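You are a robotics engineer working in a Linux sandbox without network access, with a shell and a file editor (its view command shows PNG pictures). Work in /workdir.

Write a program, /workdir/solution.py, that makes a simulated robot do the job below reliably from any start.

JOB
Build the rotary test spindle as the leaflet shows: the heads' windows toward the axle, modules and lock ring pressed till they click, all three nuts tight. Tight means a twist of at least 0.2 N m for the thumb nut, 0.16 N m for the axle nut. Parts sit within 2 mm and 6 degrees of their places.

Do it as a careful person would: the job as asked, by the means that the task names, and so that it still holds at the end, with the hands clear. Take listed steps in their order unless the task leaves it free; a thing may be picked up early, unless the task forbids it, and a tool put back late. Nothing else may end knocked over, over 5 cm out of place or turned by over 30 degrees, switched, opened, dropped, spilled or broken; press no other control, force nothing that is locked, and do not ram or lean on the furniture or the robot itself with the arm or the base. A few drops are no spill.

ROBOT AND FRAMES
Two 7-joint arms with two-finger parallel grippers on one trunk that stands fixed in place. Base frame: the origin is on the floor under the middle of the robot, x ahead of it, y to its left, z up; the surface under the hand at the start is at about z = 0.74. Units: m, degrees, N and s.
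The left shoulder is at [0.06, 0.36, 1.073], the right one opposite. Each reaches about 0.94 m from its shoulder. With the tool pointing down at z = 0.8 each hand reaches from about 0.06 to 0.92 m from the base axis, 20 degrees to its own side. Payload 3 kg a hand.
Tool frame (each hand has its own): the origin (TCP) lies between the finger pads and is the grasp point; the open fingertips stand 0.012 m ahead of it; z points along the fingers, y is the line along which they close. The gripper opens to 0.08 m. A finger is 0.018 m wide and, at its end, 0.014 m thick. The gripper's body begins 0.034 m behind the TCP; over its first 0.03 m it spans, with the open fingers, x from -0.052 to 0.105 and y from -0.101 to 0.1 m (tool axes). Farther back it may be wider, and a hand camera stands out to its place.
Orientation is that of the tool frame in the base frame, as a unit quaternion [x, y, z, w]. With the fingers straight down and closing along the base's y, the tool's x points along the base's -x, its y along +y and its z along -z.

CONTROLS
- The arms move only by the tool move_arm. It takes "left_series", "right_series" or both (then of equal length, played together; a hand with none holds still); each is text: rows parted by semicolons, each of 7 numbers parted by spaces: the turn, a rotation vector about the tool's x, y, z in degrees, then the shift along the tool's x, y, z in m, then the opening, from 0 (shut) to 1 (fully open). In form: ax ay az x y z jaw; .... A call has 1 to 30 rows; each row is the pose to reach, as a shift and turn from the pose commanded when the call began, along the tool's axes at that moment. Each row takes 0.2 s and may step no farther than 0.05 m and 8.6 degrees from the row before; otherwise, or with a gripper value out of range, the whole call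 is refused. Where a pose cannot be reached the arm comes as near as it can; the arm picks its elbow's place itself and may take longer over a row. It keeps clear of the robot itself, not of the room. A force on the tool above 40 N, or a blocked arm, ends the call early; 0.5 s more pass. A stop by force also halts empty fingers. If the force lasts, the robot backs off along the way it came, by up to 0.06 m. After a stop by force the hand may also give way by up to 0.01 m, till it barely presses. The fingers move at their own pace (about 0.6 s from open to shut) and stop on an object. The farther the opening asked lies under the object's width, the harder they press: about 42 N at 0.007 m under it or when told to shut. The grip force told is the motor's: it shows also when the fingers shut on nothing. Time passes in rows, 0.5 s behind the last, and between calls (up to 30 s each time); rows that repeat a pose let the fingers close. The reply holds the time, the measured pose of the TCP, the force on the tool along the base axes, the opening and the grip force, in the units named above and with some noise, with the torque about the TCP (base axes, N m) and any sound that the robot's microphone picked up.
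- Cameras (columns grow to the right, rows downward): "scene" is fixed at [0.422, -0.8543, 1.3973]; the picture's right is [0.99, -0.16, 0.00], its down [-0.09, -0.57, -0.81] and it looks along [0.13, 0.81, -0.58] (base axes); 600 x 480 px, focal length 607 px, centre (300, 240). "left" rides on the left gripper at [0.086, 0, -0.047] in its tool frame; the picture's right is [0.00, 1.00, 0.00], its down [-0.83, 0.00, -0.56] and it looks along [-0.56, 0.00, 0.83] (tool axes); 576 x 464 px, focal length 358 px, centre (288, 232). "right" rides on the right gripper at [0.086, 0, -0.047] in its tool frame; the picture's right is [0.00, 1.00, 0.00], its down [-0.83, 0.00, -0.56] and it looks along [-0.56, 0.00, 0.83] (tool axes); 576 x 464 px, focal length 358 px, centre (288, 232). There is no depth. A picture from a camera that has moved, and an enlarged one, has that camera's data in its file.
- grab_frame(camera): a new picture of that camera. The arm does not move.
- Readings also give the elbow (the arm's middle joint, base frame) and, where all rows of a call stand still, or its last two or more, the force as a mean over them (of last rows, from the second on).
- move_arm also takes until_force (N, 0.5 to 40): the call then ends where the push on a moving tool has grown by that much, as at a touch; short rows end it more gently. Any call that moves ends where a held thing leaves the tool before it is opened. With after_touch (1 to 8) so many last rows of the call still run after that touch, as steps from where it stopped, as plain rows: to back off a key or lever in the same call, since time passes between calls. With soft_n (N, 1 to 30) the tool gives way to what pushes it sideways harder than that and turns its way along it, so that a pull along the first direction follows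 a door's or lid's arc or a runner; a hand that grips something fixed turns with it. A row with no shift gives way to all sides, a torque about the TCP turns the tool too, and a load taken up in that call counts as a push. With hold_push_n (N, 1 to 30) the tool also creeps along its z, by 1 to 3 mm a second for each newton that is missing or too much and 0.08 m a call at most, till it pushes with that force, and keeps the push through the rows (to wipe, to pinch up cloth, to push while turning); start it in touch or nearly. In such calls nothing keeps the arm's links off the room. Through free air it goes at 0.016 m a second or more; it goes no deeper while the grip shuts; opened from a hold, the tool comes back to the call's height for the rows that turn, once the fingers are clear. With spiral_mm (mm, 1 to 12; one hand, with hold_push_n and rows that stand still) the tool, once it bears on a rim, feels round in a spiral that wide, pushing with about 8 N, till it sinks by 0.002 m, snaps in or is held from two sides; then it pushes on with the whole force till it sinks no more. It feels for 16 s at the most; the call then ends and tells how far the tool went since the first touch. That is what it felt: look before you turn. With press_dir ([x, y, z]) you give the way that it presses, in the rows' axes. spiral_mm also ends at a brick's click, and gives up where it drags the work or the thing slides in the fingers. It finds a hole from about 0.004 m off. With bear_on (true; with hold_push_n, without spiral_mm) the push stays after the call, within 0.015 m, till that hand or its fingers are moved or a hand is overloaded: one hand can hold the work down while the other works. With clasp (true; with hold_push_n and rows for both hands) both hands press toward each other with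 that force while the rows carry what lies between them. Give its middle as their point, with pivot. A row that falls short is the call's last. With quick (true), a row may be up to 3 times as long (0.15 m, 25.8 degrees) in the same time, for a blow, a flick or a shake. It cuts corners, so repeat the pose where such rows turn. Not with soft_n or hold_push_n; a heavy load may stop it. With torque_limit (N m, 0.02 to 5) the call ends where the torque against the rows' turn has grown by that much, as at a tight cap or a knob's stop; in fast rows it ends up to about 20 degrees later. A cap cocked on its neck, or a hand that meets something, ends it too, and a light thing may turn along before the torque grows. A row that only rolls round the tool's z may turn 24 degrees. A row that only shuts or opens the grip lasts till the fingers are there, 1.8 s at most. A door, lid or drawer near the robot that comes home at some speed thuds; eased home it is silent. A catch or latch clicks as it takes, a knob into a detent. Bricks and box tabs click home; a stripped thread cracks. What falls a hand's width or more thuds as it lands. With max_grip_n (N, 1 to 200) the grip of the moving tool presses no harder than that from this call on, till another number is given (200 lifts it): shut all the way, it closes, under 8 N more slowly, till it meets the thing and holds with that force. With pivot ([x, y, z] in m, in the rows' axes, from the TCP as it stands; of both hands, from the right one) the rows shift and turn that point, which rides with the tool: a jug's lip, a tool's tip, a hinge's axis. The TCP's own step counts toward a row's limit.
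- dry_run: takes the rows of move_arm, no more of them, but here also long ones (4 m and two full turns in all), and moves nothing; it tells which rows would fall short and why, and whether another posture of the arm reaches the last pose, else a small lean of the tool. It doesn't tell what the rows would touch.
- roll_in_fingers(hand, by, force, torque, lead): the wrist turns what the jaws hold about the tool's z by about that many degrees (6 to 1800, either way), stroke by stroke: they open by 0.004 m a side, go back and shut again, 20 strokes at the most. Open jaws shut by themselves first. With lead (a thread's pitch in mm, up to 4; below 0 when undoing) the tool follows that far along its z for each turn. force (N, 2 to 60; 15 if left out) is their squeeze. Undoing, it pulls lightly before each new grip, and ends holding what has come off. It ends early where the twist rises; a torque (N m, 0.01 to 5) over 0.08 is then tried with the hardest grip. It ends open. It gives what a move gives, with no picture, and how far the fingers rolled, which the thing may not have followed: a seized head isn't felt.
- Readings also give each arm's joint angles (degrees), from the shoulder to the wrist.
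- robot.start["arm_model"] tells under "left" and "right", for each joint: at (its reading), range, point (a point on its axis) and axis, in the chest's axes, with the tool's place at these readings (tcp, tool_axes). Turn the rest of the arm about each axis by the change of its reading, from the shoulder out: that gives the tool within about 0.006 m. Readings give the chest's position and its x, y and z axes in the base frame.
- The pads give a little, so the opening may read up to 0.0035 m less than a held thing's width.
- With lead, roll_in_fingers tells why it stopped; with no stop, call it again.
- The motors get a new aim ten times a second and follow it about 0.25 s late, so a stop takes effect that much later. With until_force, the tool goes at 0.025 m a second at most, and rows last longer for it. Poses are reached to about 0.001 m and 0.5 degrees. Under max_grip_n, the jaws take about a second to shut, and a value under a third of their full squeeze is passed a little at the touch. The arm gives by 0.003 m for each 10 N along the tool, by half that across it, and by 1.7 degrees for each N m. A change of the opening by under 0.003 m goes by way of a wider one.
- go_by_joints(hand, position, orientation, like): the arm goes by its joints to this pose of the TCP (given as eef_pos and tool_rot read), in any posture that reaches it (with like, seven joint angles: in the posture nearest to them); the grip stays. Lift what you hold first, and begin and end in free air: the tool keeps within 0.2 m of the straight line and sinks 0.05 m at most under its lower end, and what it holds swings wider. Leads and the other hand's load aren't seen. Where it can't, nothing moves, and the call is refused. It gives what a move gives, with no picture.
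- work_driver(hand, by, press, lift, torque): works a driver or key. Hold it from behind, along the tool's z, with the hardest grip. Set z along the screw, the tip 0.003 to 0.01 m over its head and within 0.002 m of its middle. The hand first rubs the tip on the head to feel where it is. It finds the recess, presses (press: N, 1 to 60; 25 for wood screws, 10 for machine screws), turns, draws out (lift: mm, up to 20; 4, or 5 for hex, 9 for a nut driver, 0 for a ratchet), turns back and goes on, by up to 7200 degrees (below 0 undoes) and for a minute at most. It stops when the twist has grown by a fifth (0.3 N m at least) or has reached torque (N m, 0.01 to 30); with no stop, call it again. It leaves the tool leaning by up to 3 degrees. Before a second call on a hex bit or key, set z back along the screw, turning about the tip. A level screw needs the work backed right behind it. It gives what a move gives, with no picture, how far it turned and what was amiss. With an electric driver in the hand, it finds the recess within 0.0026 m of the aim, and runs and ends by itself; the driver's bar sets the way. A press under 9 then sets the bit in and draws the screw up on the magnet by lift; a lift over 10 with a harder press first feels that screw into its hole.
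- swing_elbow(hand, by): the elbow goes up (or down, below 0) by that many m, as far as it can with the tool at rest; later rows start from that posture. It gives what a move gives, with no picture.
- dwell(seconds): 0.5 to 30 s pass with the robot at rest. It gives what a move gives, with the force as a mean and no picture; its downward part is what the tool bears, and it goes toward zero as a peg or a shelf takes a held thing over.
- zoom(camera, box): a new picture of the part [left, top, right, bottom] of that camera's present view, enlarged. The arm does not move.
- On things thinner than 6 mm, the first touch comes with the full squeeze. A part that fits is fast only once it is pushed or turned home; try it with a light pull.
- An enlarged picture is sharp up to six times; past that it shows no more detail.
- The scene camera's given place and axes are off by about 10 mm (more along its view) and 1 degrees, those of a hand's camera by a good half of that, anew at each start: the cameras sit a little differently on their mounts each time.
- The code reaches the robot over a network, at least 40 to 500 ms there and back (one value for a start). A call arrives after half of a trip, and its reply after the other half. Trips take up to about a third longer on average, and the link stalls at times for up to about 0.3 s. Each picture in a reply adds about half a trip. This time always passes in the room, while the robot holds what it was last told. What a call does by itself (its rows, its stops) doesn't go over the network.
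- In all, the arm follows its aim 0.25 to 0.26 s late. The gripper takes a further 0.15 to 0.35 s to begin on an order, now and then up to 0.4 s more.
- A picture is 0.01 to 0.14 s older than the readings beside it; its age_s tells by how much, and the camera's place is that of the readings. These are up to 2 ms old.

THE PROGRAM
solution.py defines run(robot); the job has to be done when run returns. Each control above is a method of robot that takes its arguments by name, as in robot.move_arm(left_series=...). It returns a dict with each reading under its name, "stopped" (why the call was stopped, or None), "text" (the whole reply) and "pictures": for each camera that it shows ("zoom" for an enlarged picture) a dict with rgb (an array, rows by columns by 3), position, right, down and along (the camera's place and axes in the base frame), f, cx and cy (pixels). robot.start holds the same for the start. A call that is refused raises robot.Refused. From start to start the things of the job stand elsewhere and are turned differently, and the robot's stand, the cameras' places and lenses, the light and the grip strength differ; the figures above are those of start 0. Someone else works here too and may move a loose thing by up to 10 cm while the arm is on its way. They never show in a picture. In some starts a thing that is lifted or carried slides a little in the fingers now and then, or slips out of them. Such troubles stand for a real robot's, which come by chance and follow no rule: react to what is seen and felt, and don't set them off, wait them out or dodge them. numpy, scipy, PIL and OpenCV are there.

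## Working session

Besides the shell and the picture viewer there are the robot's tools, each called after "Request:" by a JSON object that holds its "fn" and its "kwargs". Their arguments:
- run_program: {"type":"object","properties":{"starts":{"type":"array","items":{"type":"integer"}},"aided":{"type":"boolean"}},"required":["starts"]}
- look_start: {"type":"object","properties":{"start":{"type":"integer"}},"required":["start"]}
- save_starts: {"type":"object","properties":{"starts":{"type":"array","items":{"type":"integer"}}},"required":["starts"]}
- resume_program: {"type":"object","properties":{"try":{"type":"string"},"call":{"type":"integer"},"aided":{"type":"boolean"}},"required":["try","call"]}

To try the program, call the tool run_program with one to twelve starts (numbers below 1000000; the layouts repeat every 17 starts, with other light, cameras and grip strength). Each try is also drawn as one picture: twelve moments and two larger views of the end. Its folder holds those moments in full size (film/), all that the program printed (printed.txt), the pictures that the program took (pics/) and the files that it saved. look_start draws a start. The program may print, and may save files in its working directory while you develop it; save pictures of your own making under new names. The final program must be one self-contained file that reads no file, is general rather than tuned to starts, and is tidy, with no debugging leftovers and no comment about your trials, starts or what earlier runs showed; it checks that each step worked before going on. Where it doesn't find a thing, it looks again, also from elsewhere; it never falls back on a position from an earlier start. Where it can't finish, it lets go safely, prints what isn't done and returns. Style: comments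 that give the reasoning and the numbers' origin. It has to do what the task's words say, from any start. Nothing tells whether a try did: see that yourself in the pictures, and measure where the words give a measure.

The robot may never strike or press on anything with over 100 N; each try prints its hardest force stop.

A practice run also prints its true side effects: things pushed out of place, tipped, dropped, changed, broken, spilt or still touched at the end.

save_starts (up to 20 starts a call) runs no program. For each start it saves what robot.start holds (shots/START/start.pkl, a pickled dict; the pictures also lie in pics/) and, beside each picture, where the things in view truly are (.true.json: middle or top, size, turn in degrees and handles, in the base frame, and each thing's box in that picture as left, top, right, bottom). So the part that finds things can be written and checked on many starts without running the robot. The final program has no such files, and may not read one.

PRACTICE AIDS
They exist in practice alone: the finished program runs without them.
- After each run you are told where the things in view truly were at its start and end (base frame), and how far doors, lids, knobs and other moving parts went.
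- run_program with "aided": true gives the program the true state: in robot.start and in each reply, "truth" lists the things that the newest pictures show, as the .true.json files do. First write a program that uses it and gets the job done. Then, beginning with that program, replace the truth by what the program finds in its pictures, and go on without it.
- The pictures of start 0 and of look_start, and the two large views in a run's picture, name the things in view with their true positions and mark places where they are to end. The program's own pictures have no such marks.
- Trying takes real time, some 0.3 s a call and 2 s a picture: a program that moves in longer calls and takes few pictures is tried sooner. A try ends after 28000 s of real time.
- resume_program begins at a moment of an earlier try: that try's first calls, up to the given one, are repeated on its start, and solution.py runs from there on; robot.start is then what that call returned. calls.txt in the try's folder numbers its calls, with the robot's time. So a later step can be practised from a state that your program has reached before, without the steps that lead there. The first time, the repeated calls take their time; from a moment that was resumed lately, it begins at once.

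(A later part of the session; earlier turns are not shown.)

```bash
cd /workdir && cat src/c_parts.py src/d_arm.py
```

```text
# ------------------------------------------------------------------------- the kit
# All sizes are in mm, measured on the parts in enlarged pictures. A part's frame has its origin in
# the middle of its foot. The plate's lies at the axle's foot, with x toward the sockets.

BLUE_INSIDE = (0.7, 0, -0.7)
BRASS_INSIDE = (-0.5, -0.3, 0.8)
RED_INSIDE = (-0.8, 0.4, 0.4)
GREEN_INSIDE = (0.5, -0.8, 0.3)
PINK_INSIDE = (-1.0, 1.0, 0)


def body(outline, low, high, change, hole=None, bevel=0.0):
    return silhouette(outline, low, high, change, hole, bevel), Prism(outline, low, high, hole)


def shape_of(bodies, markings=(), unseen=()):
    """`unseen` are prisms whose outline is too faint to be used, such as those that mirror the bench."""
    return Shape([edges for edges, _ in bodies] + list(markings), [prism for _, prism in bodies] + list(unseen))


PLATE_THICK, TRAY_FLOOR = 16 * MM, 4 * MM
STUD, DOWEL, POCKET = 80, 65, 43        # from the axle, to either side
SOCKET, LEVEL_RING = (50, 66), (-48, -66)
STUD_TOP, AXLE_TOP = 21.5, 60

PLATE = shape_of(
    [body(circle(28.8, *LEVEL_RING, 40), 0.1, 2.1, DARK_INSIDE, circle(22.8, *LEVEL_RING, 40))]
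    + [body(rectangle(18.7, 38.7, SOCKET[0], side * SOCKET[1]), -0.1, 6.8, DARK_INSIDE) for side in (1, -1)],
    [marking(rectangle(139.6, 199.6), -0.8, LIGHT_INSIDE)] * 2,
    [Prism(circle(16), 0, 21.5), Prism(circle(10), 21.5, 49), Prism(circle(6), 49, AXLE_TOP)]
    + [Prism(circle(6, 0, side * STUD), 0, STUD_TOP) for side in (1, -1)]
    + [Prism(circle(4, 0, side * DOWEL), 0, 8.5) for side in (1, -1)])
PLATE_SLAB = Prism(rectangle(140, 200), -16, 0)

BENCH_TOP = Prism(rectangle(3000, 3000), -100, 0)

TRAY = Shape([marking(rectangle(210, 270), 6, PINK_INSIDE)],
             [Prism(rectangle(4, 270, side * 103, 0), 0, 8) for side in (1, -1)]
             + [Prism(rectangle(210, 4, 0, side * 133), 0, 8) for side in (1, -1)])
TRAY_OUTLINE = shape_of([body(rectangle(210, 270), 0, 8, PINK_INSIDE, bevel=1)])
TRAY_SLAB = Prism(rectangle(210, 270), 0, 4)

# The leaflet leans back on a wedge; its frame lies in the middle of its foot, x toward its back.
LEAFLET_FACE = frame((0, 0, 4 * MM), (0, -62, 0))
LEAFLET = Shape([moved(marking(rectangle(330, 424, 165), 0, LIGHT_INSIDE), LEAFLET_FACE)], [])
LEAFLET_FOOT = Shape([moved(marking(rectangle(70, 424, 35), 0, LIGHT_INSIDE)[samples], LEAFLET_FACE)
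                      for samples in [slice(0, 42, 2)] + [slice(14, 28)] * 2], [])
LEAFLET_STAND = Prism(np.array([[-3, 0], [195, 0], [195, 310], [160, 310]]), -213, 213)
STAND_ON_LEAFLET = frame(turn=(90, 0, 0))


class Kind:
    """A kind of part: how it looks, where it is held and how it goes on.

    colour: the kind of patch by which it is first noticed; period: after how many degrees it looks
    the same, 0 if round; widths: across y and, if it can be held that way too, across x;
    tips: the fingertips' height over its foot; along: where on its x it is held.
    """

    def __init__(self, name, colour, period, widths, tips, shape, along=0):
        self.name, self.colour, self.period, self.shape = name, colour, period, shape
        self.widths, self.tips, self.along = np.array(widths) * MM, tips * MM, along * MM
        self.corners = np.concatenate([prism.corners for prism in shape.prisms])
        self.height = self.corners[:, 2].max()
        self.radius = length(self.corners[:, :2]).max()
        self.points = np.concatenate([self.corners, shape.edges[::2, POINT]])


# The bracket's and the head's x point away from the axle: pocket and window are at negative x.
BRACKET = Kind("head bracket", "blue", 360, [24], 2, shape_of(
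    [body(rectangle(63.2, 24.1), 0, 11.5, BLUE_INSIDE, bevel=0.3),
     body(rectangle(28.4, 20, -17.4), 11.5, 14.4, BLUE_INSIDE)],
    [marking(circle(6.7, 19.5, 0, 20), 11.5, DARK_INSIDE), marking(circle(4.6, 4.5, 0, 14), 11.5, DARK_INSIDE)]),
    along=13)
HEAD = Kind("read head", "dark", 360, [12.4, 20.5], 4, shape_of(
    [body(rectangle(20.5, 12.4), 0, 10, DARK_INSIDE, bevel=0.4)],
    [marking(rectangle(8.9, 8.3, -3.95), 10.1, LIGHT_INSIDE), marking(rectangle(5.9, 5.6, -3.95), 10.1, DARK_INSIDE),
     marking(rectangle(7.6, 6.3, 5.55, -2.5), 10.1, LIGHT_INSIDE)]))
MODULE = Kind("interface module", "dark", 180, [12, 32], 15, shape_of(
    [body(rectangle(32, 12), 0, 32, DARK_INSIDE, bevel=0.5)],
    [marking(circle(3.9, corners=24), 32.2, GREEN_INSIDE)]
    + [moved(marking(rectangle(24, 11.2, 0, 20.8), 6.1, LIGHT_INSIDE), flat((0, 0, 0), yaw) @ frame(turn=(90, 0, 0)))
       for yaw in (0, 180)]))
THUMB_NUT = Kind("thumb nut", "yellow", 0, [25], 6, shape_of(
    [body(circle(25.4), 3.6, 13.6, BRASS_INSIDE, bevel=0.6)],
    [marking(circle(6.4, corners=16), 13.3, DARK_INSIDE)], [Prism(circle(14), 0, 3.6)]))
LEVEL = Kind("bubble level", "yellow", 0, [22], 3.5, shape_of(
    [body(circle(22.1), 0, 12, DARK_INSIDE, bevel=0.6)],
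    [marking(circle(17.6), 12, LIGHT_INSIDE), marking(circle(17.6, corners=30), 12, BRASS_INSIDE)]))
BEARING = Kind("ball bearing", "light", 0, [26], 1.5, shape_of(
    [], [marking(circle(22.1), 8, DARK_INSIDE), marking(circle(14.8), 8, LIGHT_INSIDE),
         marking(circle(25.9, corners=30), 7.6, LIGHT_INSIDE)], [Prism(circle(26), 0, 8)]))
SPACER = Kind("bearing spacer", "yellow", 0, [16], 2.5, shape_of(
    [body(circle(16), 0, 12, BRASS_INSIDE, bevel=0.5)], [marking(circle(11, corners=16), 11.7, DARK_INSIDE)]))
HUB = Kind("spindle hub", "light", 0, [34.5], 17, shape_of(
    [body(circle(48), 0, 3.2, LIGHT_INSIDE, bevel=0.4), body(circle(34.6), 3.2, 34, ANY, bevel=0.4)],
    [marking(circle(20.9), 34, DARK_INSIDE), marking(circle(34.2), 33.9, LIGHT_INSIDE)]))
DISC = Kind("code disc", "dark", 0, [50], 3, shape_of(
    [body(circle(50.2), 1.3, 11.4, DARK_INSIDE, circle(36.5), 0.5)],
    [marking(circle(108), 1.2, ANY)], [Prism(circle(108), 0, 1.5, circle(36.5))]))
LOCK_RING = Kind("lock ring", "red", 0, [48], 2, shape_of(
    [body(circle(48.2), 0, 11.1, RED_INSIDE, circle(35), 0.8)]))
AXLE_NUT = Kind("axle nut", "dark", 0, [30], 8, shape_of(
    [body(circle(30.1), 6.5, 18.5, DARK_INSIDE, bevel=0.6)],
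    [marking(circle(6.6, corners=20), 18.1, DARK_INSIDE)], [Prism(circle(16), 0, 6.5)]))
KINDS = (DISC, HUB, LOCK_RING, BRACKET, LEVEL, BEARING, THUMB_NUT, SPACER, MODULE, AXLE_NUT, HEAD)


def seat(x, y, z, yaw=0):
    return flat(np.array([x, y, z]) * MM, yaw)


# The leaflet's steps in their order, each with the part's pose on the plate. The bracket's hole for
# the stud lies 19.5 mm from its middle. The heights add up from the axle's shoulder and the parts' sizes.
STEPS = ([(BRACKET, seat(0, side * (STUD - 19.5), 0, side * 90)) for side in (1, -1)]
         + [(THUMB_NUT, seat(0, side * STUD, 11.5)) for side in (1, -1)]
         + [(HEAD, seat(0, side * POCKET, 11.5, side * 90)) for side in (1, -1)]
         + [(LEVEL, seat(*LEVEL_RING, 0))]
         + [(MODULE, seat(SOCKET[0], side * SOCKET[1], 0, 90)) for side in (1, -1)]
         + [(BEARING, seat(0, 0, 21.5)), (SPACER, seat(0, 0, 29.5)), (BEARING, seat(0, 0, 41.5)),
            (HUB, seat(0, 0, 19.5)), (DISC, seat(0, 0, 22.5)), (LOCK_RING, seat(0, 0, 34)),
            (AXLE_NUT, seat(0, 0, 49.5))])


# ------------------------------------------------------------------------- the hand
# Its sizes, in mm and in the tool frame, are from the data sheet and from pictures of one hand by the other.

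OPEN = 0.08
TIPS = 0.0123       # the fingertips touch this far ahead of the TCP


def finger_prisms(opening):
    """Both fingers: the pad with its backing, then the shank that slants outward."""
    half = opening / MM / 2
    return [prism for side in (1, -1) for prism in (
        Prism(rectangle(18, 14.5, 0, side * (half + 7.25)), -6.5, TIPS / MM),
        Prism(rectangle(20, 11, 0, side * (half + 14)), -14, -6.5),
        Prism(rectangle(21, 15.5, 0, side * (half + 18.5)), -35, -14))]


def box_points(xs, ys, zs, spacing):
    """Points all over a box's faces."""
    lines = [np.linspace(low, high, int(np.ceil((high - low) / spacing)) + 1) for low, high in (xs, ys, zs)]
    points = np.stack(np.meshgrid(*lines), axis=-1).reshape(-1, 3)
    return points[np.any((points == points.min(axis=0)) | (points == points.max(axis=0)), axis=1)] * MM


FINGER_POINTS = np.concatenate([box_points(*np.column_stack([prism.corners.min(axis=0), prism.corners.max(axis=0)]) / MM, 3)
                                for prism in finger_prisms(0)[:3]])
HAND_POINTS = np.concatenate([box_points((-21, 21), (-102, 102), (-35, -35), 5),        # the body's underside
                              box_points((-22, 22), (-102, 102), (-125, -35), 12),      # the body
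                              box_points((-53, -22), (-24, 24), (-84, -42), 6),         # the box on its back
                              box_points((74, 110), (-14, 14), (-85, -49), 6),          # the camera
                              box_points((22, 74), (-8, 8), (-100, -70), 8),            # its strut
                              box_points((-44, 75), (-75, 75), (-150, -110), 25),       # the wrist and its handle
                              box_points((-46, 46), (-46, 46), (-260, -150), 25)])


def finger_points(opening):
    one = FINGER_POINTS + (0, opening / 2, 0)
    return np.concatenate([one, one * (1, -1, 1)])


class Fingertips(Shape):
    """The open fingers' ends as their own camera sees them: a dark pad and its light backing each."""

    def __init__(self):
        patches = [marking(rectangle(15.3, wide, -2.4, side * (OPEN / MM / 2 + middle)), 8.8, change)[:42:2]
                   for side in (1, -1) for wide, middle, change in ((9.5, 4.75, DARK_INSIDE), (5, 12, LIGHT_INSIDE))]
        super().__init__([moved(patch, frame(turn=(0, 90, 0))) for patch in patches], [])

    def visible(self, view, pose, clipped=True):
        return self.edges


FINGERTIPS = Fingertips()


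# ------------------------------------------------------------------------- one arm

class Trouble(Exception):
    """A step did not work out; it may be tried again."""


def tool_angles(pose):
    """A tool pose as a heading and, after it, a lean (a level rotation vector), both in degrees."""
    axis = np.cross(-UP, pose[:3, 2])
    lean = unit(axis) * np.degrees(np.arctan2(length(axis), -pose[2, 2]))
    return yaw_of(frame(turn=-lean) @ pose), lean


class Aim:
    """The commanded pose, from which a call's rows count. The robot doesn't tell it.

    The joints move in steps, so a reading scatters round it by 0.5 mm and 0.2 degrees. It is
    therefore carried on from call to call, and readings in free air correct it as in a Kalman filter.
    """

    SCATTER = np.diag([0.5] * 3 + [0.2] * 3) ** 2

    def __init__(self, pose):
        self.pose, self.doubt = pose, self.SCATTER

    def go(self, pose):
        lever = np.eye(6)
        lever[:3, 3:] = np.cross(np.radians(np.eye(3)), (pose[:3, 3] - self.pose[:3, 3]) / MM).T
        self.pose, self.doubt = pose, lever @ self.doubt @ lever.T + 0.002 * self.SCATTER

    def stop(self, goal, reading):
        """After a stop it lies on the row's line, as far along as the tool got."""
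        way = unit(goal[:3, 3] - self.pose[:3, 3])
        self.go(shifted(self.pose, way * (way @ (reading[:3, 3] - self.pose[:3, 3]))))
        self.doubt[:3, :3] += np.outer(way, way)

    def sink(self, z):
        """After a push only its height is new."""
        self.pose = at_height(self.pose, z)
        self.doubt[2, 2] += 1

    def correct(self, reading):
        miss = np.r_[(reading[:3, 3] - self.pose[:3, 3]) / MM, turn_of(reading @ inverse(self.pose))]
        weight = np.linalg.inv(self.doubt + self.SCATTER)
        if miss @ weight @ miss > 40:       # far beyond the scatter: the track is lost
            self.pose, self.doubt = reading, self.SCATTER
            return
        here = frame(self.pose[:3, 3])
        self.pose = here @ nudge(self.doubt @ weight @ miss) @ inverse(here) @ self.pose
        self.doubt = self.doubt - self.doubt @ weight @ self.doubt


class Arm:
    STEP, TURN = 0.045, 8.0     # a row may go 0.05 m and 8.6 degrees
    GIVE = 0.3 * MM             # along the tool, for each newton

    def __init__(self, robot, side):
        self.robot, self.side = robot, side
        self.sign = 1 if side == "left" else -1
        self.shoulder = np.add(robot.start["chest position"], robot.start["arm_model"][side]["point"][0])
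        self.rest = pointing_down((0.40, 0.46 * self.sign, 1.03), 0, -12)
        self.mount = CAMERA
        self.opening = OPEN
        self.read(robot.start)
        self.aim = Aim(self.pose)
        self.told_errors = []
        first = robot.start["pictures"][side]
        self.focal, self.centre = first["f"], np.array([first["cx"], first["cy"]])

    def read(self, reply):
        self.reply = reply
        self.pose = frame(reply[self.side + "_eef_pos"])
        self.pose[:3, :3] = Rotation.from_quat(reply[self.side + "_tool_rot"]).as_matrix()
        self.force = np.array(reply[self.side + "_force"])
        self.torque = np.array(reply[self.side + "_ft_torque"])
        self.width = reply[self.side + "_gripper_width"]
        return reply

    def look(self, at=None, radius=0.0):
        """A picture from this hand's camera, enlarged round a place if one is given."""
        if at is None:
            picture = self.robot.grab_frame(camera=self.side)["pictures"][self.side]
        else:
            seen = apply(inverse(self.pose @ self.mount), at)
            half = self.centre * np.clip(radius * self.focal / seen[2] / self.centre[1], 1 / 5, 1)
            middle = np.clip(self.centre + seen[:2] * self.focal / seen[2], half, 2 * self.centre - half)
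            box = np.r_[middle - half, middle + half].round(3).tolist()
            picture = self.robot.zoom(camera=self.side, box=box)["pictures"]["zoom"]
        # The camera's data and the tool's reading differ by a constant shift and turn, and each has
        # 0.15 mm of noise of its own; once the constant is taken out, their mean is better than either.
        told, read = told_camera(picture), self.pose @ CAMERA
        self.told_errors.append(np.r_[(told - read)[:3, 3], turn_of(told @ inverse(read))])
        half = (self.told_errors[-1] - np.median(self.told_errors, axis=0)) / 2
        camera = frame(read[:3, 3] + half[:3], half[3:]) @ shifted(read, -read[:3, 3])
        view = View(picture, camera @ inverse(CAMERA), self.mount)
        view.hiding = [(finger, view.tool) for finger in finger_prisms(self.width)]
        return view

    def bearing(self, place):
        return np.degrees(np.arctan2(place[1] - self.shoulder[1], place[0] - self.shoulder[0]))

    def wrist_turn(self, pose):
        """How far the last joint is from the middle of its range, which is 164 degrees either way."""
        wrist = apply(pose, (0, 0, -0.207))
        return wrap(tool_angles(pose)[0] - self.bearing(wrist) + 45 * self.sign)

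    def stretch(self, pose):
        """From shoulder to wrist, which lies 0.207 m behind the TCP and 0.088 m beside the tool's axis."""
        to_axis = apply(pose, (0, 0, -0.207)) - self.shoulder
        along = to_axis @ pose[:3, 2]
        return np.hypot(along, length(to_axis - along * pose[:3, 2]) - 0.088)

    def reaches(self, pose):
        """Whether the pose leaves some room (fully stretched, the arm measures 0.719 m) and keeps off the other arm."""
        return 0.24 < self.stretch(pose) < 0.708 and abs(self.wrist_turn(pose)) < 152 and pose[1, 3] * self.sign > -0.27

    def strain(self, pose):
        """A cost for being near the arm's limits."""
        return (self.wrist_turn(pose) / 130) ** 2 + (self.stretch(pose) / 0.68) ** 6

    def between(self, start, goal, step=STEP):
        """Poses, a row apart, on the straight way; the heading goes round the way that the wrist allows."""
        (yaw, lean), (goal_yaw, goal_lean) = tool_angles(start), tool_angles(goal)
        by_wrist = self.wrist_turn(goal) - self.wrist_turn(start)
        turn = wrap(goal_yaw - yaw)
        if abs(turn) > 12:
            turn = by_wrist + wrap(turn - by_wrist)
        shift = goal[:3, 3] - start[:3, 3]
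        count = int(np.ceil(max(length(shift) / step, (abs(turn) + length(goal_lean - lean)) / self.TURN, 1)))
        return [frame(start[:3, 3] + share * shift, lean + share * (goal_lean - lean))
                @ pointing_down((0, 0, 0), yaw + share * turn) for share in np.arange(1, count + 1) / count]

    def way(self, goals, step=STEP):
        """Rows through the goals; each corner is held for a row, or the lagging arm would cut it."""
        poses = [self.aim.pose]
        for goal in goals:
            if not np.allclose(goal, poses[-1], atol=1e-5):
                poses += self.between(poses[-1], goal, step) + [goal]
        return poses[1:-1] or poses

    def send(self, poses, **options):
        """One call that takes the tool through these poses; tells whether it was stopped."""
        steps = [inverse(self.aim.pose) @ pose for pose in poses]
        rows = [np.r_[turn_of(step), step[:3, 3], self.opening / OPEN] for step in steps]
        series = "; ".join(" ".join(f"{number:.6f}" for number in row) for row in rows)
        stopped = self.read(self.robot.move_arm(**{self.side + "_series": series}, **options))["stopped"]
        if stopped:
            self.aim.stop(poses[-1], self.pose)
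        else:
            self.aim.go(poses[-1])
        return bool(stopped)

    def move(self, *goals, step=STEP):
        """Goes through free air by way of the goals."""
        poses = self.way(goals, step)
        for first in range(0, len(poses), 30):
            stopped = self.send(poses[first:first + 30])
            self.aim.correct(self.pose)
            if stopped:
                raise Trouble(f"the {self.side} arm was stopped: {self.reply['stopped']}")
        if length(self.pose[:3, 3] - goals[-1][:3, 3]) > 0.012:
            raise Trouble(f"the {self.side} arm fell short of its goal")

    def feel(self, goal, force=4.0, step=3 * MM):
        """Goes slowly toward the goal; tells whether it met something on the way."""
        far = length(goal[:3, 3] - self.aim.pose[:3, 3])
        return self.send(self.way([goal], max(step, far / 29)), until_force=force)

    def push(self, force, poses):
        """Goes through the poses while it pushes straight down with this force."""
        down = (inverse(self.aim.pose)[:3, :3] @ -UP).round(5).tolist()
        self.send(poses, hold_push_n=force, press_dir=down)
        self.aim.sink(self.pose[2, 3] - self.GIVE * self.force[2])

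    def rub(self, radius, force=4.0):
        """One light turn round the present aim, out to this radius and back."""
        angles = np.linspace(0, 2.5 * np.pi, 14)
        radii = radius * np.clip(np.minimum(angles, angles[::-1]) / (0.3 * np.pi), 0, 1)
        self.push(force, [shifted(self.aim.pose, (r * np.cos(a), r * np.sin(a), 0)) for r, a in zip(radii, angles)])

    def relax(self):
        """Gives way to the force on the tool, so that nothing springs when the fingers open."""
        self.send([self.aim.pose] * 3)
        self.send([shifted(self.aim.pose, self.GIVE * self.force * (0.5, 0.5, 1))])

    def roll(self, by, torque):
        """Turns a nut stroke by stroke; tells how far, and whether the torque was reached."""
        reply = self.read(self.robot.roll_in_fingers(hand=self.side, by=by, lead=np.sign(by) * 1.0, torque=torque))
        self.aim, self.opening = Aim(self.pose), self.width
        return reply["fingers rolled"], "rose to the torque" in str(reply["stopped"])

    def set_fingers(self, opening):
        self.opening = min(opening, OPEN)
        self.send([self.aim.pose])
```

```bash
cd /workdir && cat src/e_see.py src/f_plan.py
```

```text
# ------------------------------------------------------------------------- finding things

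def search_all_over(view, shape, z, yaws, cell=4 * MM):
    """The best score and pose of a large flat thing anywhere in the nearer part of a picture."""
    middle = view.on_plane(view.size * (0.5, 0.4), z)
    return sweep(view, shape, [flat(middle, yaw) for yaw in yaws], 0.34, cell)


def calibrate(views, plate, mount, reaches, rise=20):
    """The camera's mount on the tool and the plate's pose, from views of the plate and the open fingers.

    `rise` is how many mm the plate's height may be off.
    """
    known = inverse(CAMERA) @ mount
    change = np.r_[known[:3, 3] / MM, turn_of(known), np.zeros(6)]
    spread = [8] * 3 + [1] * 3 + [20, 20, rise, 0.01, 0.01, 5]
    # The fingers are too near to be found before the mount is roughly known.
    finger_views = [] if mount is CAMERA else views
    for reach in reaches:
        on_plate = [Match(view.mounted(mount), PLATE, plate @ nudge(change[6:]), reach) for view in views]
        on_fingers = [Match(view, FINGERTIPS, view.tool, reach) for view in finger_views]

        def misses(trial):
            camera, there = CAMERA @ nudge(trial[:6]), plate @ nudge(trial[6:])
            return np.concatenate([match.misses(there, match.view.tool @ camera) for match in on_plate]
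                                  + [match.misses(frame(), camera) for match in on_fingers])

        change = robust_step(misses, change, reach / 3, spread)
        mount = CAMERA @ nudge(change[:6])
    for view in views:
        view.mounted(mount)
    plate = plate @ nudge(change[6:])
    return mount, flat(plate[:3, 3], yaw_of(plate))


def colour_patches(view):
    """Masks of the colours by which parts are first noticed; the bounds leave room for a colour cast."""
    red, green, blue = np.moveaxis(view.smooth + 4, -1, 0)
    small = cv2.resize(green, None, fx=0.25, fy=0.25, interpolation=cv2.INTER_AREA).clip(0, 255).astype(np.uint8)
    around = cv2.resize(cv2.medianBlur(small, 31), tuple(view.size)).astype(float)
    return {"blue": blue > 1.45 * red + 8,
            "red": red > 1.9 * green + 10,
            "yellow": (green > 1.2 * blue + 6) & (red > 1.2 * blue + 6),
            "dark": green < 0.75 * around,
            "light": (green > 1.2 * around) | (green < 0.5 * around)}


def patch_places(view, mask, z, kind):
    """Where on the plane at z the mask has patches that could belong to a part of this kind."""
    closed = cv2.morphologyEx(mask.astype(np.uint8), cv2.MORPH_CLOSE, np.ones((5, 5), np.uint8))
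    closed = cv2.morphologyEx(closed, cv2.MORPH_OPEN, np.ones((5, 5), np.uint8))
    _, _, stats, middles = cv2.connectedComponentsWithStats(closed)
    places = view.on_plane(middles[1:], z)
    areas = stats[1:, cv2.CC_STAT_AREA] * (apply(inverse(view.camera), places)[:, 2] / view.f) ** 2
    shares = areas / (np.pi * min(kind.shape.radius, 0.025) ** 2)
    return view.unhidden(places[(shares > 0.06) & (shares < 6)])


class Part:
    def __init__(self, kind, pose):
        self.kind, self.pose = kind, pose

    @property
    def middle(self):
        return apply(self.pose, UP * self.kind.height / 2)

    def solids(self):
        return self.kind.shape.solids(self.pose)


class Bench:
    """What is known to stand on the bench."""

    def __init__(self, plate):
        self.plate = plate
        self.trays, self.leaflet = [], None
        self.loose, self.built = [], []

    @property
    def z(self):
        return self.plate[2, 3] - PLATE_THICK

    def floor_at(self, place):
        """The height of what a part at this place stands on."""
        for slab, pose in [(PLATE_SLAB, self.plate)] + [(TRAY_SLAB, tray) for tray in self.trays]:
            if slab.distance(apply(inverse(pose), [[*place[:2], pose[2, 3] + slab.high - MM]]))[0] < 0:
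                return pose[2, 3] + slab.high
        return self.z

    def standing(self, place, yaw=0.0):
        return flat((*place[:2], self.floor_at(place)), yaw)

    def fixtures(self):
        solids = PLATE.solids(self.plate) + [(PLATE_SLAB, self.plate)]
        for tray in self.trays:
            solids += TRAY.solids(tray) + [(TRAY_SLAB, tray)]
        if self.leaflet is not None:
            solids.append((LEAFLET_STAND, self.leaflet @ STAND_ON_LEAFLET))
        return solids

    def find_trays(self, views):
        self.trays = []
        found = [search_all_over(view, TRAY, self.z, range(0, 180, 4)) for view in views]
        for score, pose in sorted(found, key=lambda pair: -pair[0]):
            if score > 0.4 and all(length(pose[:3, 3] - tray[:3, 3]) > 0.2 for tray in self.trays):
                self.trays.append(fit(views, TRAY_OUTLINE, pose, (8, 5, 3, 2)))

    def find_leaflet(self, views):
        found = [search_all_over(view, LEAFLET_FOOT, self.z, np.arange(yaw - 7, yaw + 8, 1.5))
                 for view in views for yaw in range(-30, 31, 15)]
        found = sorted(found, key=lambda pair: -pair[0])[:8]
        best = max((fit(views, LEAFLET, pose, (20, 12, 8, 5, 3, 2)) for _, pose in found),
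                   key=lambda pose: agreement(views, LEAFLET, pose, 2 * MM))
        self.leaflet = best if agreement(views, LEAFLET, best, 2 * MM) > 0.5 else None

    def candidates(self, views, kinds):
        """Parts that the pictures may show, with how well each agrees with all of them; best first."""
        found = []
        for view in views:
            patches = colour_patches(view)
            for kind in kinds:
                yaws = np.arange(0, kind.period or 1, 12)
                for place in patch_places(view, patches[kind.colour], self.z + 0.7 * kind.height, kind):
                    poses = [self.standing(place, yaw) for yaw in yaws]
                    score, pose = sweep(view, kind.shape, poses, 0.016, kind.shape.radius / 20)
                    if score > 0.3:
                        found.append((score, kind, pose, view))
        parts = []
        for _, kind, pose, view in sorted(found, key=lambda entry: -entry[0]):
            if sum(part.kind is kind and length(part.pose[:3, 3] - pose[:3, 3]) < 0.005 for _, part in parts) < 2:
                pose = fit([view], kind.shape, self.standing(pose[:3, 3], yaw_of(pose)), (3, 2))
                pose = fit(views, kind.shape, pose, (3, 2))
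                parts.append((agreement(views, kind.shape, pose), Part(kind, pose)))
        return sorted(parts, key=lambda pair: -pair[0])

    def find_parts(self, views, wanted):
        """Adds the best candidates for the wanted kinds (a list with repeats) to the loose parts."""
        wanted = list(wanted)
        for score, part in self.candidates(views, set(wanted)):
            taken = [solid for other in self.loose + self.built for solid in other.solids()] + self.fixtures()
            if part.kind in wanted and score > 0.4 and clearance(part.middle[None], taken) > 0:
                wanted.remove(part.kind)
                self.loose.append(part)
        return wanted

    def solids(self, without=None):
        parts = [solid for part in self.loose + self.built if part is not without for solid in part.solids()]
        return parts + self.fixtures() + [(BENCH_TOP, flat((0, 0, self.z)))]

    def near_leaflet(self, points):
        return self.leaflet is not None and clearance(points, [(LEAFLET_STAND, self.leaflet @ STAND_ON_LEAFLET)]) < 0.011


# ------------------------------------------------------------------------- choosing grips and ways

class Grip:
    """A way to hold a part: the tool's pose in the part's frame, and what speaks against it."""

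    def __init__(self, kind, yaw, lean, rise):
        crosswise = bool(kind.period) and yaw % 180 != 0
        self.width, self.lean = kind.widths[int(crosswise)], lean
        middle = (kind.tips + kind.height) / 2
        depth = middle - kind.tips - rise
        self.tool = pointing_down((kind.along, 0, middle), yaw, lean) @ frame((0, 0, depth - TIPS))
        self.cost = abs(lean) / 8 + rise / (1.5 * MM) + 2 * crosswise


def grips_of(kind):
    yaws = range(0, 360, 180 // len(kind.widths) if kind.period else 15)
    rises = np.arange(0, min(kind.height - kind.tips - 2.5 * MM, 7 * MM), 1.5 * MM)
    leans = (0, 8, -8, 15, -15, 22, -22, 30, -30)
    return sorted((Grip(kind, *choice) for choice in itertools.product(yaws, leans, rises)), key=lambda grip: grip.cost)


class Stance:
    """The hand at a part: its pose, how wide it may open there, and what speaks against it."""

    # The fingers' gap to the part and their room to all sides, from ample to tight.
    FITS = ((5 * MM, 4 * MM), (4 * MM, 1.5 * MM), (2 * MM, 0.5 * MM))

    def __init__(self, bench, arm, part, pose, grip):
        self.pose, self.tool, self.cost = pose, pose @ grip.tool, np.inf
        if not arm.reaches(self.tool):
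            return
        solids = bench.solids(without=part)
        hand = apply(self.tool, HAND_POINTS)
        if clearance(hand, solids, 2 * MM) < 2 * MM or bench.near_leaflet(hand):
            return
        for rank, (gap, room) in enumerate(self.FITS):
            self.opening = grip.width + 2 * gap
            fingers = finger_points(self.opening)
            fingers = apply(self.tool, fingers + room * np.sign(fingers) * (1, 1, 0) * (fingers[:, 2:] < 0 if grip.lean else 1))
            if clearance(np.concatenate([fingers, apply(self.tool, finger_points(grip.width))]), solids, MM) > 0.7 * MM:
                self.cost = rank + arm.strain(self.tool)
                return


class Plan:
    """Which arm takes a part, by which grip, and how it stands at both ends."""

    def __init__(self, arm, grip, take, put):
        self.arm, self.grip, self.take, self.put = arm, grip, take, put
        self.cost = grip.cost + take.cost + put.cost


def best_plan(bench, arms, part, goals, grips):
    """The easiest way to bring a part to any of these poses with one grip, or None."""
    best, puts = None, {}
    for grip, arm in itertools.product(grips, arms):
        bound = best.cost - grip.cost if best else np.inf
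        if not arm.reaches(part.pose @ grip.tool) or arm.strain(part.pose @ grip.tool) >= bound:
            continue
        # A round part's grips differ only by a turn, so they share their stances at the goal.
        ends = []
        for goal in goals:
            key = (arm.side, (goal @ grip.tool + 1e-7).round(4).tobytes())
            if key not in puts:
                puts[key] = Stance(bench, arm, part, goal, grip).cost
            ends.append(puts[key])
        if min(ends) < bound:
            take = Stance(bench, arm, part, part.pose, grip)
            if take.cost + min(ends) < bound:
                best = Plan(arm, grip, take, Stance(bench, arm, part, goals[np.argmin(ends)], grip))
    return best


def free_way(bench, arm, goal, load=np.zeros((0, 3))):
    """Poses by way of which the hand and its load (points in the tool frame) get to the goal, clear of everything."""
    points = np.concatenate([HAND_POINTS[::2], finger_points(arm.opening)[::3], finger_points(arm.width)[::3], load])
    # A part may have been put anywhere, so the way keeps above the tallest of them.
    solids = bench.solids() + [(BENCH_TOP, flat((0, 0, bench.z + HUB.height)))]
    start = arm.aim.pose

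    def clear(poses):
        return all(clearance(apply(pose, points), solids, 11 * MM) > 9 * MM for pose in poses)

    # It goes only as high as needed; round the leaflet it draws back toward the robot.
    for back, height in itertools.product((0, 0.08, 0.16), bench.z + np.arange(0.06, 0.2, 0.01)):
        ends = [at_height(pose, max(pose[2, 3], height)) for pose in (start, goal)]
        vias = [shifted(pose, (-min(back, max(pose[0, 3] - 0.55, 0)), 0, 0)) for pose in ends] if back else []
        way = ends[:1] + vias + ends[1:]
        if clear(way) and all(clear(arm.between(a, b, 0.015)) for a, b in zip(way, way[1:])):
            return way + [goal]
    raise Trouble("there is no free way")
```

```bash
cd /workdir && cat src/g_job.py dev/wrap.py dev/mk.py dev/sub.py
```

```text
# ------------------------------------------------------------------------- the job

class Job:
    def __init__(self, robot):
        self.robot = robot
        self.arms = [Arm(robot, side) for side in ("left", "right")]
        self.grips = {kind: grips_of(kind) for kind in KINDS}
        self.bench = None

    # ---- getting to know the bench

    def overviews(self, arm):
        """Pictures of this arm's half of the bench, from 0.3 m above it."""
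        self.give_way_to(arm)
        arm.opening = OPEN
        views = []
        for x, y, z in ((0.40, 0.46, 1.03), (0.66, 0.44, 1.03), (0.66, 0.14, 1.03), (0.40, 0.15, 1.03), (0.54, 0.02, 1.05)):
            self.travel(arm, pointing_down((x, y * arm.sign, z), 0, -12))
            views.append(arm.look())
        return views

    def find_mount(self, arm, far, z):
        """Measures the arm's camera on the plate; z is the plate's height, if it has been felt yet."""
        score, plate = max((search_all_over(view, PLATE, z or 0.74 + PLATE_THICK, range(0, 360, 4)) for view in far),
                           key=lambda pair: pair[0])
        if score < 0.4:
            raise Trouble("the base plate was not found")
        near = []
        facing = flat(plate[:3, 3], arm.bearing(plate[:3, 3]))
        for yaw, tilt in ((-90, 0), (-30, 20), (30, -20), (90, 0)):
            arm.move(facing @ frame(turn=(tilt, 0, 0)) @ pointing_down((-0.03, 0, 0.15), yaw))
            near.append(arm.look())
        mount, plate = calibrate(near, plate, CAMERA, (24, 16, 10, 6, 4))
        if min(agreement([view], PLATE, plate, MM) for view in near) < 0.5:
            raise Trouble("the views of the base plate don't agree")
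        plate = at_height(plate, z or self.feel_plate(arm, plate))
        arm.mount, plate = calibrate(near + far, plate, mount, (16, 10, 6, 4, 3, 2, 2), rise=1e-4)
        note("cal", arm.side, score, plate[:3, 3] * 1e3, yaw_of(plate), (arm.mount - CAMERA)[:3, 3] * 1e3, np.array([agreement([view], PLATE, plate) for view in near]), agreement(near[:1], FINGERTIPS, near[0].tool))
        return plate

    def feel_plate(self, arm, plate):
        """The plate's height, by a touch on its free corner."""
        spot = apply(plate, (-0.052, 0.07, TIPS))
        tool = min((pointing_down(spot, yaw_of(plate) + yaw) for yaw in (-45, 135)), key=arm.strain)
        arm.opening = 0.004
        arm.move(shifted(tool, UP * 0.1), shifted(tool, UP * 0.015))
        if not arm.feel(shifted(tool, -UP * 0.01), 3):
            raise Trouble("the base plate is not where it was seen")
        z = arm.pose[2, 3] - TIPS
        arm.move(shifted(tool, UP * 0.12))
        return z

    def survey(self):
        for arm in self.arms:
            arm.move(at_height(arm.pose, max(arm.pose[2, 3], 1.0)), arm.rest)
        views, plates = [], []
        for arm in self.arms:
            far = self.overviews(arm)
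            plates.append(self.find_mount(arm, far, plates[0][2, 3] if plates else None))
            views += far
        self.bench = Bench(plates[-1])
        self.map_bench(views)

    def map_bench(self, views):
        bench = self.bench
        bench.find_trays(views)
        bench.find_leaflet(views)
        for view in views:
            if bench.leaflet is not None:
                view.hiding.append((LEAFLET_STAND, bench.leaflet @ STAND_ON_LEAFLET))
            keep("survey", view)
        bench.loose = []
        missing = bench.find_parts(views, [kind for kind, _ in STEPS[len(bench.built):]])
        note("missing", [kind.name for kind in missing])

    # ---- moving about

    def travel(self, arm, goal, load=np.zeros((0, 3))):
        way = free_way(self.bench, arm, goal, load) if self.bench else [goal]
        arm.move(*way, step=0.03 if len(load) else arm.STEP)

    def give_way_to(self, arm):
        for other in self.arms:
            if other is not arm and length(other.pose[:3, 3] - other.rest[:3, 3]) > 0.02:
                self.travel(other, other.rest)

    # ---- taking a part

    def locate(self, part, view):
        """Corrects a part's pose from a close picture."""
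        shape, before = part.kind.shape, part.pose
        turns = (-8, 0, 8) if part.kind.period else (0,)
        _, pose = sweep(view, shape, [part.pose @ flat((0, 0, 0), turn) for turn in turns], 0.006, 0.4 * MM)
        part.pose = fit([view], shape, pose, (5, 3, 2), SLIDING if part.kind.period else SLIDING[:5] + (1e-4,))
        score = agreement([view], shape, part.pose)
        note("seen", part.kind.name, score, (part.pose - before)[:3, 3] * 1e3, part.pose[:3, 3] * 1e3, yaw_of(part.pose))
        keep("seen", view, part)
        if score < 0.45:
            raise Trouble(f"the {part.kind.name} is not where it was")

    def take(self, part, plan):
        bench, kind, arm = self.bench, part.kind, plan.arm
        self.give_way_to(arm)
        arm.opening = min(OPEN, plan.grip.width + 0.03)
        self.travel(arm, shifted(plan.take.tool, UP * (kind.height - kind.tips + 0.06)))
        self.locate(part, arm.look())
        plan = best_plan(bench, [arm], part, [plan.put.pose], [plan.grip]) or plan
        arm.opening = plan.take.opening
        arm.move(shifted(plan.take.tool, UP * (kind.height - kind.tips + 0.01)))
        self.locate(part, arm.look(part.middle, kind.shape.radius + 0.01))
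        arm.feel(part.pose @ plan.grip.tool)
        arm.set_fingers(0)
        # The fingers have centred and squared it, and it still stands on the floor: only its place along them is open.
        view = arm.look(part.middle, kind.shape.radius + 0.006)
        axes = flat((*(view.tool @ inverse(plan.grip.tool))[:2, 3], part.pose[2, 3]), yaw_of(view.tool))
        pose = shifted(axes, axes[:3, 0] * (axes[:3, 0] @ (part.pose - axes)[:3, 3])) @ flat((0, 0, 0), -yaw_of(plan.grip.tool))
        part.pose = fit([view], kind.shape, pose, (10, 6, 4, 3), (1, 0.3, 1e-4, 1e-4, 1e-4, 1e-4), axes)
        note("held", (inverse(view.tool) @ pose)[:3, 3] * 1e3, "fit", (inverse(view.tool) @ part.pose)[:3, 3] * 1e3, agreement([view], kind.shape, part.pose), "width", arm.width * 1e3, arm.side, "lean", plan.grip.lean)
        keep("shut", view, part)
        bench.loose.remove(part)
        return plan, inverse(view.tool) @ part.pose

    # ---- putting it on

    def follow_plate(self, view):
        """The plate is loose and shifts a little under the work."""
        bench = self.bench
        view.hiding += [solid for part in bench.built for solid in part.solids()]
        plate = fit([view], PLATE, bench.plate, (10, 6, 4, 3, 2), (3, 3, 1e-4, 1e-4, 1e-4, 2))
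        note("plate", (plate - bench.plate)[:2, 3] * 1e3, plate[:2, 3] * 1e3, yaw_of(plate), agreement([view], PLATE, plate), len(PLATE.visible(view, plate)))
        for part in bench.built:
            part.pose = plate @ inverse(bench.plate) @ part.pose
        bench.plate = plate

    def put(self, part, plan, held):
        arm, kind, bench = plan.arm, part.kind, self.bench
        seat = inverse(bench.plate) @ plan.put.pose
        above = ENTRY[kind] * MM - seat[2, 3]
        self.travel(arm, shifted(plan.put.pose @ inverse(held), UP * (above + 0.035)), apply(held, kind.points))
        part.pose = arm.pose @ held
        view = arm.look(part.middle, kind.shape.radius + 0.006)
        part.pose = view.tool @ held
        pose = fit([view], kind.shape, part.pose, (10, 6, 4, 3), (1, 1, 1e-4, 1e-4, 1e-4, 1e-4))
        note("carried", (inverse(view.tool) @ pose - held)[:3, 3] * 1e3, agreement([view], kind.shape, pose), arm.width * 1e3)
        keep("carried", view, part)
        if arm.width < 0.005:
            raise Trouble("dropped")
        view = arm.look()
        view.hiding += part.solids()
        keep("over", view, part)
        self.follow_plate(view)
        goal = bench.plate @ seat
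        if kind is HEAD:
            bracket = min(bench.built[:2], key=lambda other: length(other.middle - goal[:3, 3]))
            view.hiding = [solid for solid in view.hiding if solid[0] not in BRACKET.shape.prisms] + PLATE.solids(bench.plate)
            seen = fit([view], BRACKET.shape, bracket.pose, (6, 4, 3, 2), (1, 1, 1e-4, 1e-4, 1e-4, 3))
            note("bracket", (seen - bracket.pose)[:2, 3] * 1e3, yaw_of(seen), agreement([view], BRACKET.shape, seen))
            goal = seen @ inverse(bracket.pose) @ goal
        tool = goal @ inverse(held)

        def off():
            return (arm.pose - tool)[:3, 3] * 1e3

        arm.move(shifted(tool, UP * (above + 0.003)))
        self.spot = (part, plan, tool)
        checkpoint(self, "over")
        arm.feel(shifted(tool, -UP * 0.003), 3, 2 * MM)
        note("landed", off(), "over plate", off()[2] + seat[2, 3] * 1e3)
        nut = kind in (THUMB_NUT, AXLE_NUT)
        caught = {THUMB_NUT: 7.8, AXLE_NUT: 9.3}.get(kind, 1.0)
        for radius in (0.5, 0.9, 0.6, 1.3, 1.0, 1.7, 2.2):
            if off()[2] < caught:
                break
            arm.rub(radius * MM)
            note("rubbed", radius, off(), arm.force)
            if arm.force[2] < 2:
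                arm.feel(at_height(arm.aim.pose, tool[2, 3] - 0.003), 3, 2 * MM)
                note("landed", off())
        if nut:
            for _ in range(6):
                rolled, tight = arm.roll(900, 0.3)
                note("rolled", rolled, tight, off())
                arm.move(pointing_down(goal[:3, 3] + UP * (kind.tips + TIPS + 1.5 * MM), yaw_of(arm.pose)))
                if tight:
                    break
        else:
            arm.push(25 if kind in (MODULE, LOCK_RING) else 6, [arm.aim.pose] * 6)
            note("pressed", off(), arm.force, arm.reply.get("heard"))
            arm.relax()
            note("relaxed", off(), arm.force)
            arm.set_fingers(plan.put.opening)
        arm.move(shifted(arm.aim.pose, UP * 0.05))
        part.pose = goal
        view = arm.look(part.middle, kind.shape.radius + 0.015)
        free = fit([view], kind.shape, part.pose, (10, 6, 4, 3), (.3, .3, 3, .01, .01, 3))
        note("built", agreement([view], kind.shape, goal), (free - goal)[:3, 3] * 1e3, agreement([view], kind.shape, free))
        keep("built", view, part)
        self.bench.built.append(part)

    def free_spots(self, part):
        """Places on the bare bench before the robot, the roomiest first."""
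        bench = self.bench
        spots = [np.array([x, y, bench.z]) for x in np.arange(0.40, 0.56, 0.02) for y in np.arange(-0.2, 0.21, 0.02)]
        solids = bench.solids(without=part)[:-1]
        room = [clearance(spot + UP * [[2 * MM], [8 * MM]], solids, part.kind.radius + 0.06) - 0.02 * abs(spot[1]) + 0.02 * spot[0] for spot in spots]
        return [spots[index] for index in np.argsort(room)[::-1]]

    def direct_plan(self, part, seat):
        kind = part.kind
        goals = [self.bench.plate @ seat @ flat((0, 0, 0), yaw) for yaw in range(0, 360, kind.period or 15)]
        grips = [grip for grip in self.grips[kind] if grip.lean == 0 and grip.cost < 3.5]
        return best_plan(self.bench, self.arms, part, goals, grips)

    def stage(self, part, seat):
        for spot in self.free_spots(part)[:12:3]:
            goals = [flat(spot, yaw) for yaw in range(0, 360, 30)]
            goals = [goal for goal in goals if self.direct_plan(Part(part.kind, goal), seat)]
            plan = goals and best_plan(self.bench, self.arms, part, goals, self.grips[part.kind])
            if plan:
                break
        else:
            raise Trouble(f"there is no way to get at the {part.kind.name}")
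        note("STAGE", spot)
        plan, held = self.take(part, plan)
        arm, tool = plan.arm, plan.put.pose @ inverse(held)
        self.travel(arm, shifted(tool, UP * 0.045), apply(held, part.kind.points))
        arm.feel(shifted(tool, -UP * 0.003), 3)
        arm.set_fingers(plan.put.opening)
        arm.move(shifted(arm.aim.pose, UP * 0.05))
        part.pose = plan.put.pose
        self.bench.loose.append(part)

    def build(self):
        for kind, seat in STEPS[len(self.bench.built):]:
            checkpoint(self, kind.name)
            for attempt in range(4):
                plans = [(self.direct_plan(part, seat), part) for part in self.bench.loose if part.kind is kind]
                plan, part = min(plans, key=lambda pair: pair[0].cost if pair[0] else np.inf)
                try:
                    if plan:
                        self.put(part, *self.take(part, plan))
                        break
                    self.stage(part, seat)
                except Trouble as trouble:
                    note("TROUBLE", trouble)
                    self.map_bench([view for arm in self.arms for view in self.overviews(arm)])
            else:
                raise Trouble("gave up")


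ENTRY = {BRACKET: STUD_TOP, THUMB_NUT: STUD_TOP, HEAD: 14.4, LEVEL: 2, MODULE: 7, BEARING: AXLE_TOP, SPACER: AXLE_TOP, HUB: AXLE_TOP,
         DISC: AXLE_TOP, LOCK_RING: AXLE_TOP, AXLE_NUT: AXLE_TOP}


def run(robot):
    job = resumed(robot) or Job(robot)
    if not job.bench:
        job.survey()
    job.build()


# ---- development harness
import time as _time, pickle as _pickle, traceback as _tb
_STD=('stopped','text','clock','truth','pictures','chest position','chest axes','taken')
class _Log:
    def __init__(s,robot):
        s._r=robot;s.start=robot.start;s.Refused=robot.Refused;s.n=0;s.f=open('log.txt','w');s.truth=robot.start.get('truth')
        globals()['_LOG']=s
    def note(s,*a):
        print('   #',*a,file=s.f);s.f.flush()
    def __getattr__(s,name):
        fn=getattr(s._r,name)
        def call(**kw):
            s.n+=1
            k2={k:(('%d:'%(v.count(';')+1))+' '.join('%.4g'%(float(x)*(1e3 if 2<i<6 else 1)) for i,x in enumerate(v.split(';')[-1].split())) if k.endswith('series') else (np.round(v,3).tolist() if isinstance(v,(list,float)) else v)) for k,v in kw.items()}
            try: r=fn(**kw)
            except Exception as e:
                print(s.n,name,k2,'REFUSED',e,file=s.f);s.f.flush();raise
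            if 'truth' in r: s.truth=r['truth']
            side='left' if ('left_series' in kw or kw.get('hand')=='left') else 'right' if ('right_series' in kw or kw.get('hand')=='right') else s.__dict__.get('side','left')
            s.side=side
            ex=[l for l in r['text'].split('\n') if not l.startswith(('left_','right_','chest','clock','taken')) and 'joints allow' not in l and 'of its own' not in l]
            o=''
            if side+'_eef_pos' in r:
                from scipy.spatial.transform import Rotation as _R
                M=_R.from_quat(r[side+'_tool_rot']).as_matrix()
                o='t=%s p=%s yaw=%.1f z=%s F=%s T=%s w=%.1f g=%s q=%s'%(r.get('clock'),np.round(np.array(r[side+'_eef_pos'])*1e3,1).tolist(),np.degrees(np.arctan2(-M[0,1],M[1,1])),np.degrees(M[:2,2]).round(1).tolist(),r[side+'_force'],r[side+'_ft_torque'],r[side+'_gripper_width']*1e3,r[side+'_grasp_force'],[round(q) for q in r[side+'_joint angles']])
            print(s.n,name,' '.join('%s=%s'%(k.replace('_series',''),v) for k,v in k2.items()),'->',o.replace(', ',','),'STOP' if r['stopped'] else '',' | '.join(ex).replace("the force on the tool changed by as much as was asked; the commanded pose now lies on the row's line, as far along as the tool got",'touch'),file=s.f);s.f.flush()
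            return r
        return call
np.set_printoptions(precision=2,suppress=True,linewidth=200)
def note(*a): _LOG.note(*[('%.2f'%x if isinstance(x,(float,np.floating)) else x) for x in a])
_KEPT=[];_CP={}
def keep(tag,view,part=None):
    d={k:v for k,v in view.__dict__.items() if k not in('smooth','hiding')};d['rgb']=d['rgb'].astype(np.uint8)
    d['hiding']=[(p.__dict__,q) for p,q in view.hiding]
    _KEPT.append((_LOG.n,tag,d,part and part.kind.name,part and part.pose))
class _P(_pickle.Pickler):
    def persistent_id(s,o):
        if isinstance(o,_Log): return 'robot'
        if isinstance(o,Kind): return 'K'+o.name
        if o is CAMERA: return 'CCAMERA'
        if isinstance(o,type) and globals().get(o.__name__) is o and o is not Rotation: return 'C'+o.__name__
class _U(_pickle.Unpickler):
    def persistent_load(s,i):
        return _LOG if i=='robot' else globals()[i[1:]] if i[0]=='C' else [k for k in KINDS if k.name==i[1:]][0]
def checkpoint(job,name):
    import io
    b=io.BytesIO();d={k:v for k,v in job.__dict__.items() if k!='grips'}
    for a in job.arms: a.reply={k:v for k,v in a.reply.items() if k not in('pictures','truth')}
    _P(b).dump(d);_CP[_LOG.n]=b.getvalue();note('=====',name,'checkpoint',_LOG.n)
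def resumed(robot):
    if '_STATE' not in globals(): return None
    import io,base64,zlib
    job=Job.__new__(Job);job.__dict__=_U(io.BytesIO(zlib.decompress(base64.b64decode(_STATE)))).load();job.grips={kind: grips_of(kind) for kind in KINDS};_LOG.n=_CALL
    return job
_run=run
def run(robot):
    t=_time.time()
    try: _run(_Log(robot))
    except Exception as e: _LOG.note(_tb.format_exc());print("DEV CRASH",repr(e))
    finally: _pickle.dump(_KEPT,open('kept.pkl','wb'));_pickle.dump(_CP,open('cp.pkl','wb'));_LOG.note('real time',round(_time.time()-t),'cpu',round(_time.process_time()))
# mk.py [rundir call]: dev build, optionally with a saved state
import sys,glob,pickle,base64,zlib
s=''.join(open(f).read() for f in sorted(glob.glob('/workdir/src/[a-z]_*.py')))
if len(sys.argv)>2:
    s+='\n_CALL=%s\n_STATE=%r\n'%(sys.argv[2],base64.b64encode(zlib.compress(pickle.load(open(f'/workdir/runs/{sys.argv[1]}/cp.pkl','rb'))[int(sys.argv[2])])))
if len(sys.argv) in(2,4): s+=open(sys.argv[-1]).read()
s+=open('/workdir/dev/wrap.py').read()
compile(s,'solution.py','exec');open('/workdir/solution.py','w').write(s)
def sub(f,a,b):
    f='/workdir/src/'+[x for x in __import__('os').listdir('/workdir/src') if x.startswith(f+'_')][0]
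    s=open(f).read();assert s.count(a)==1,(f,a,s.count(a));open(f,'w').write(s.replace(a,b))
def between(f,a,b,new):
    f='/workdir/src/'+[x for x in __import__('os').listdir('/workdir/src') if x.startswith(f+'_')][0]
    s=open(f).read();assert s.count(a)==1,(f,a,s.count(a));i=s.index(a);j=s.index(b,i+1) if b else len(s);open(f,'w').write(s[:i]+new+s[j:])
```

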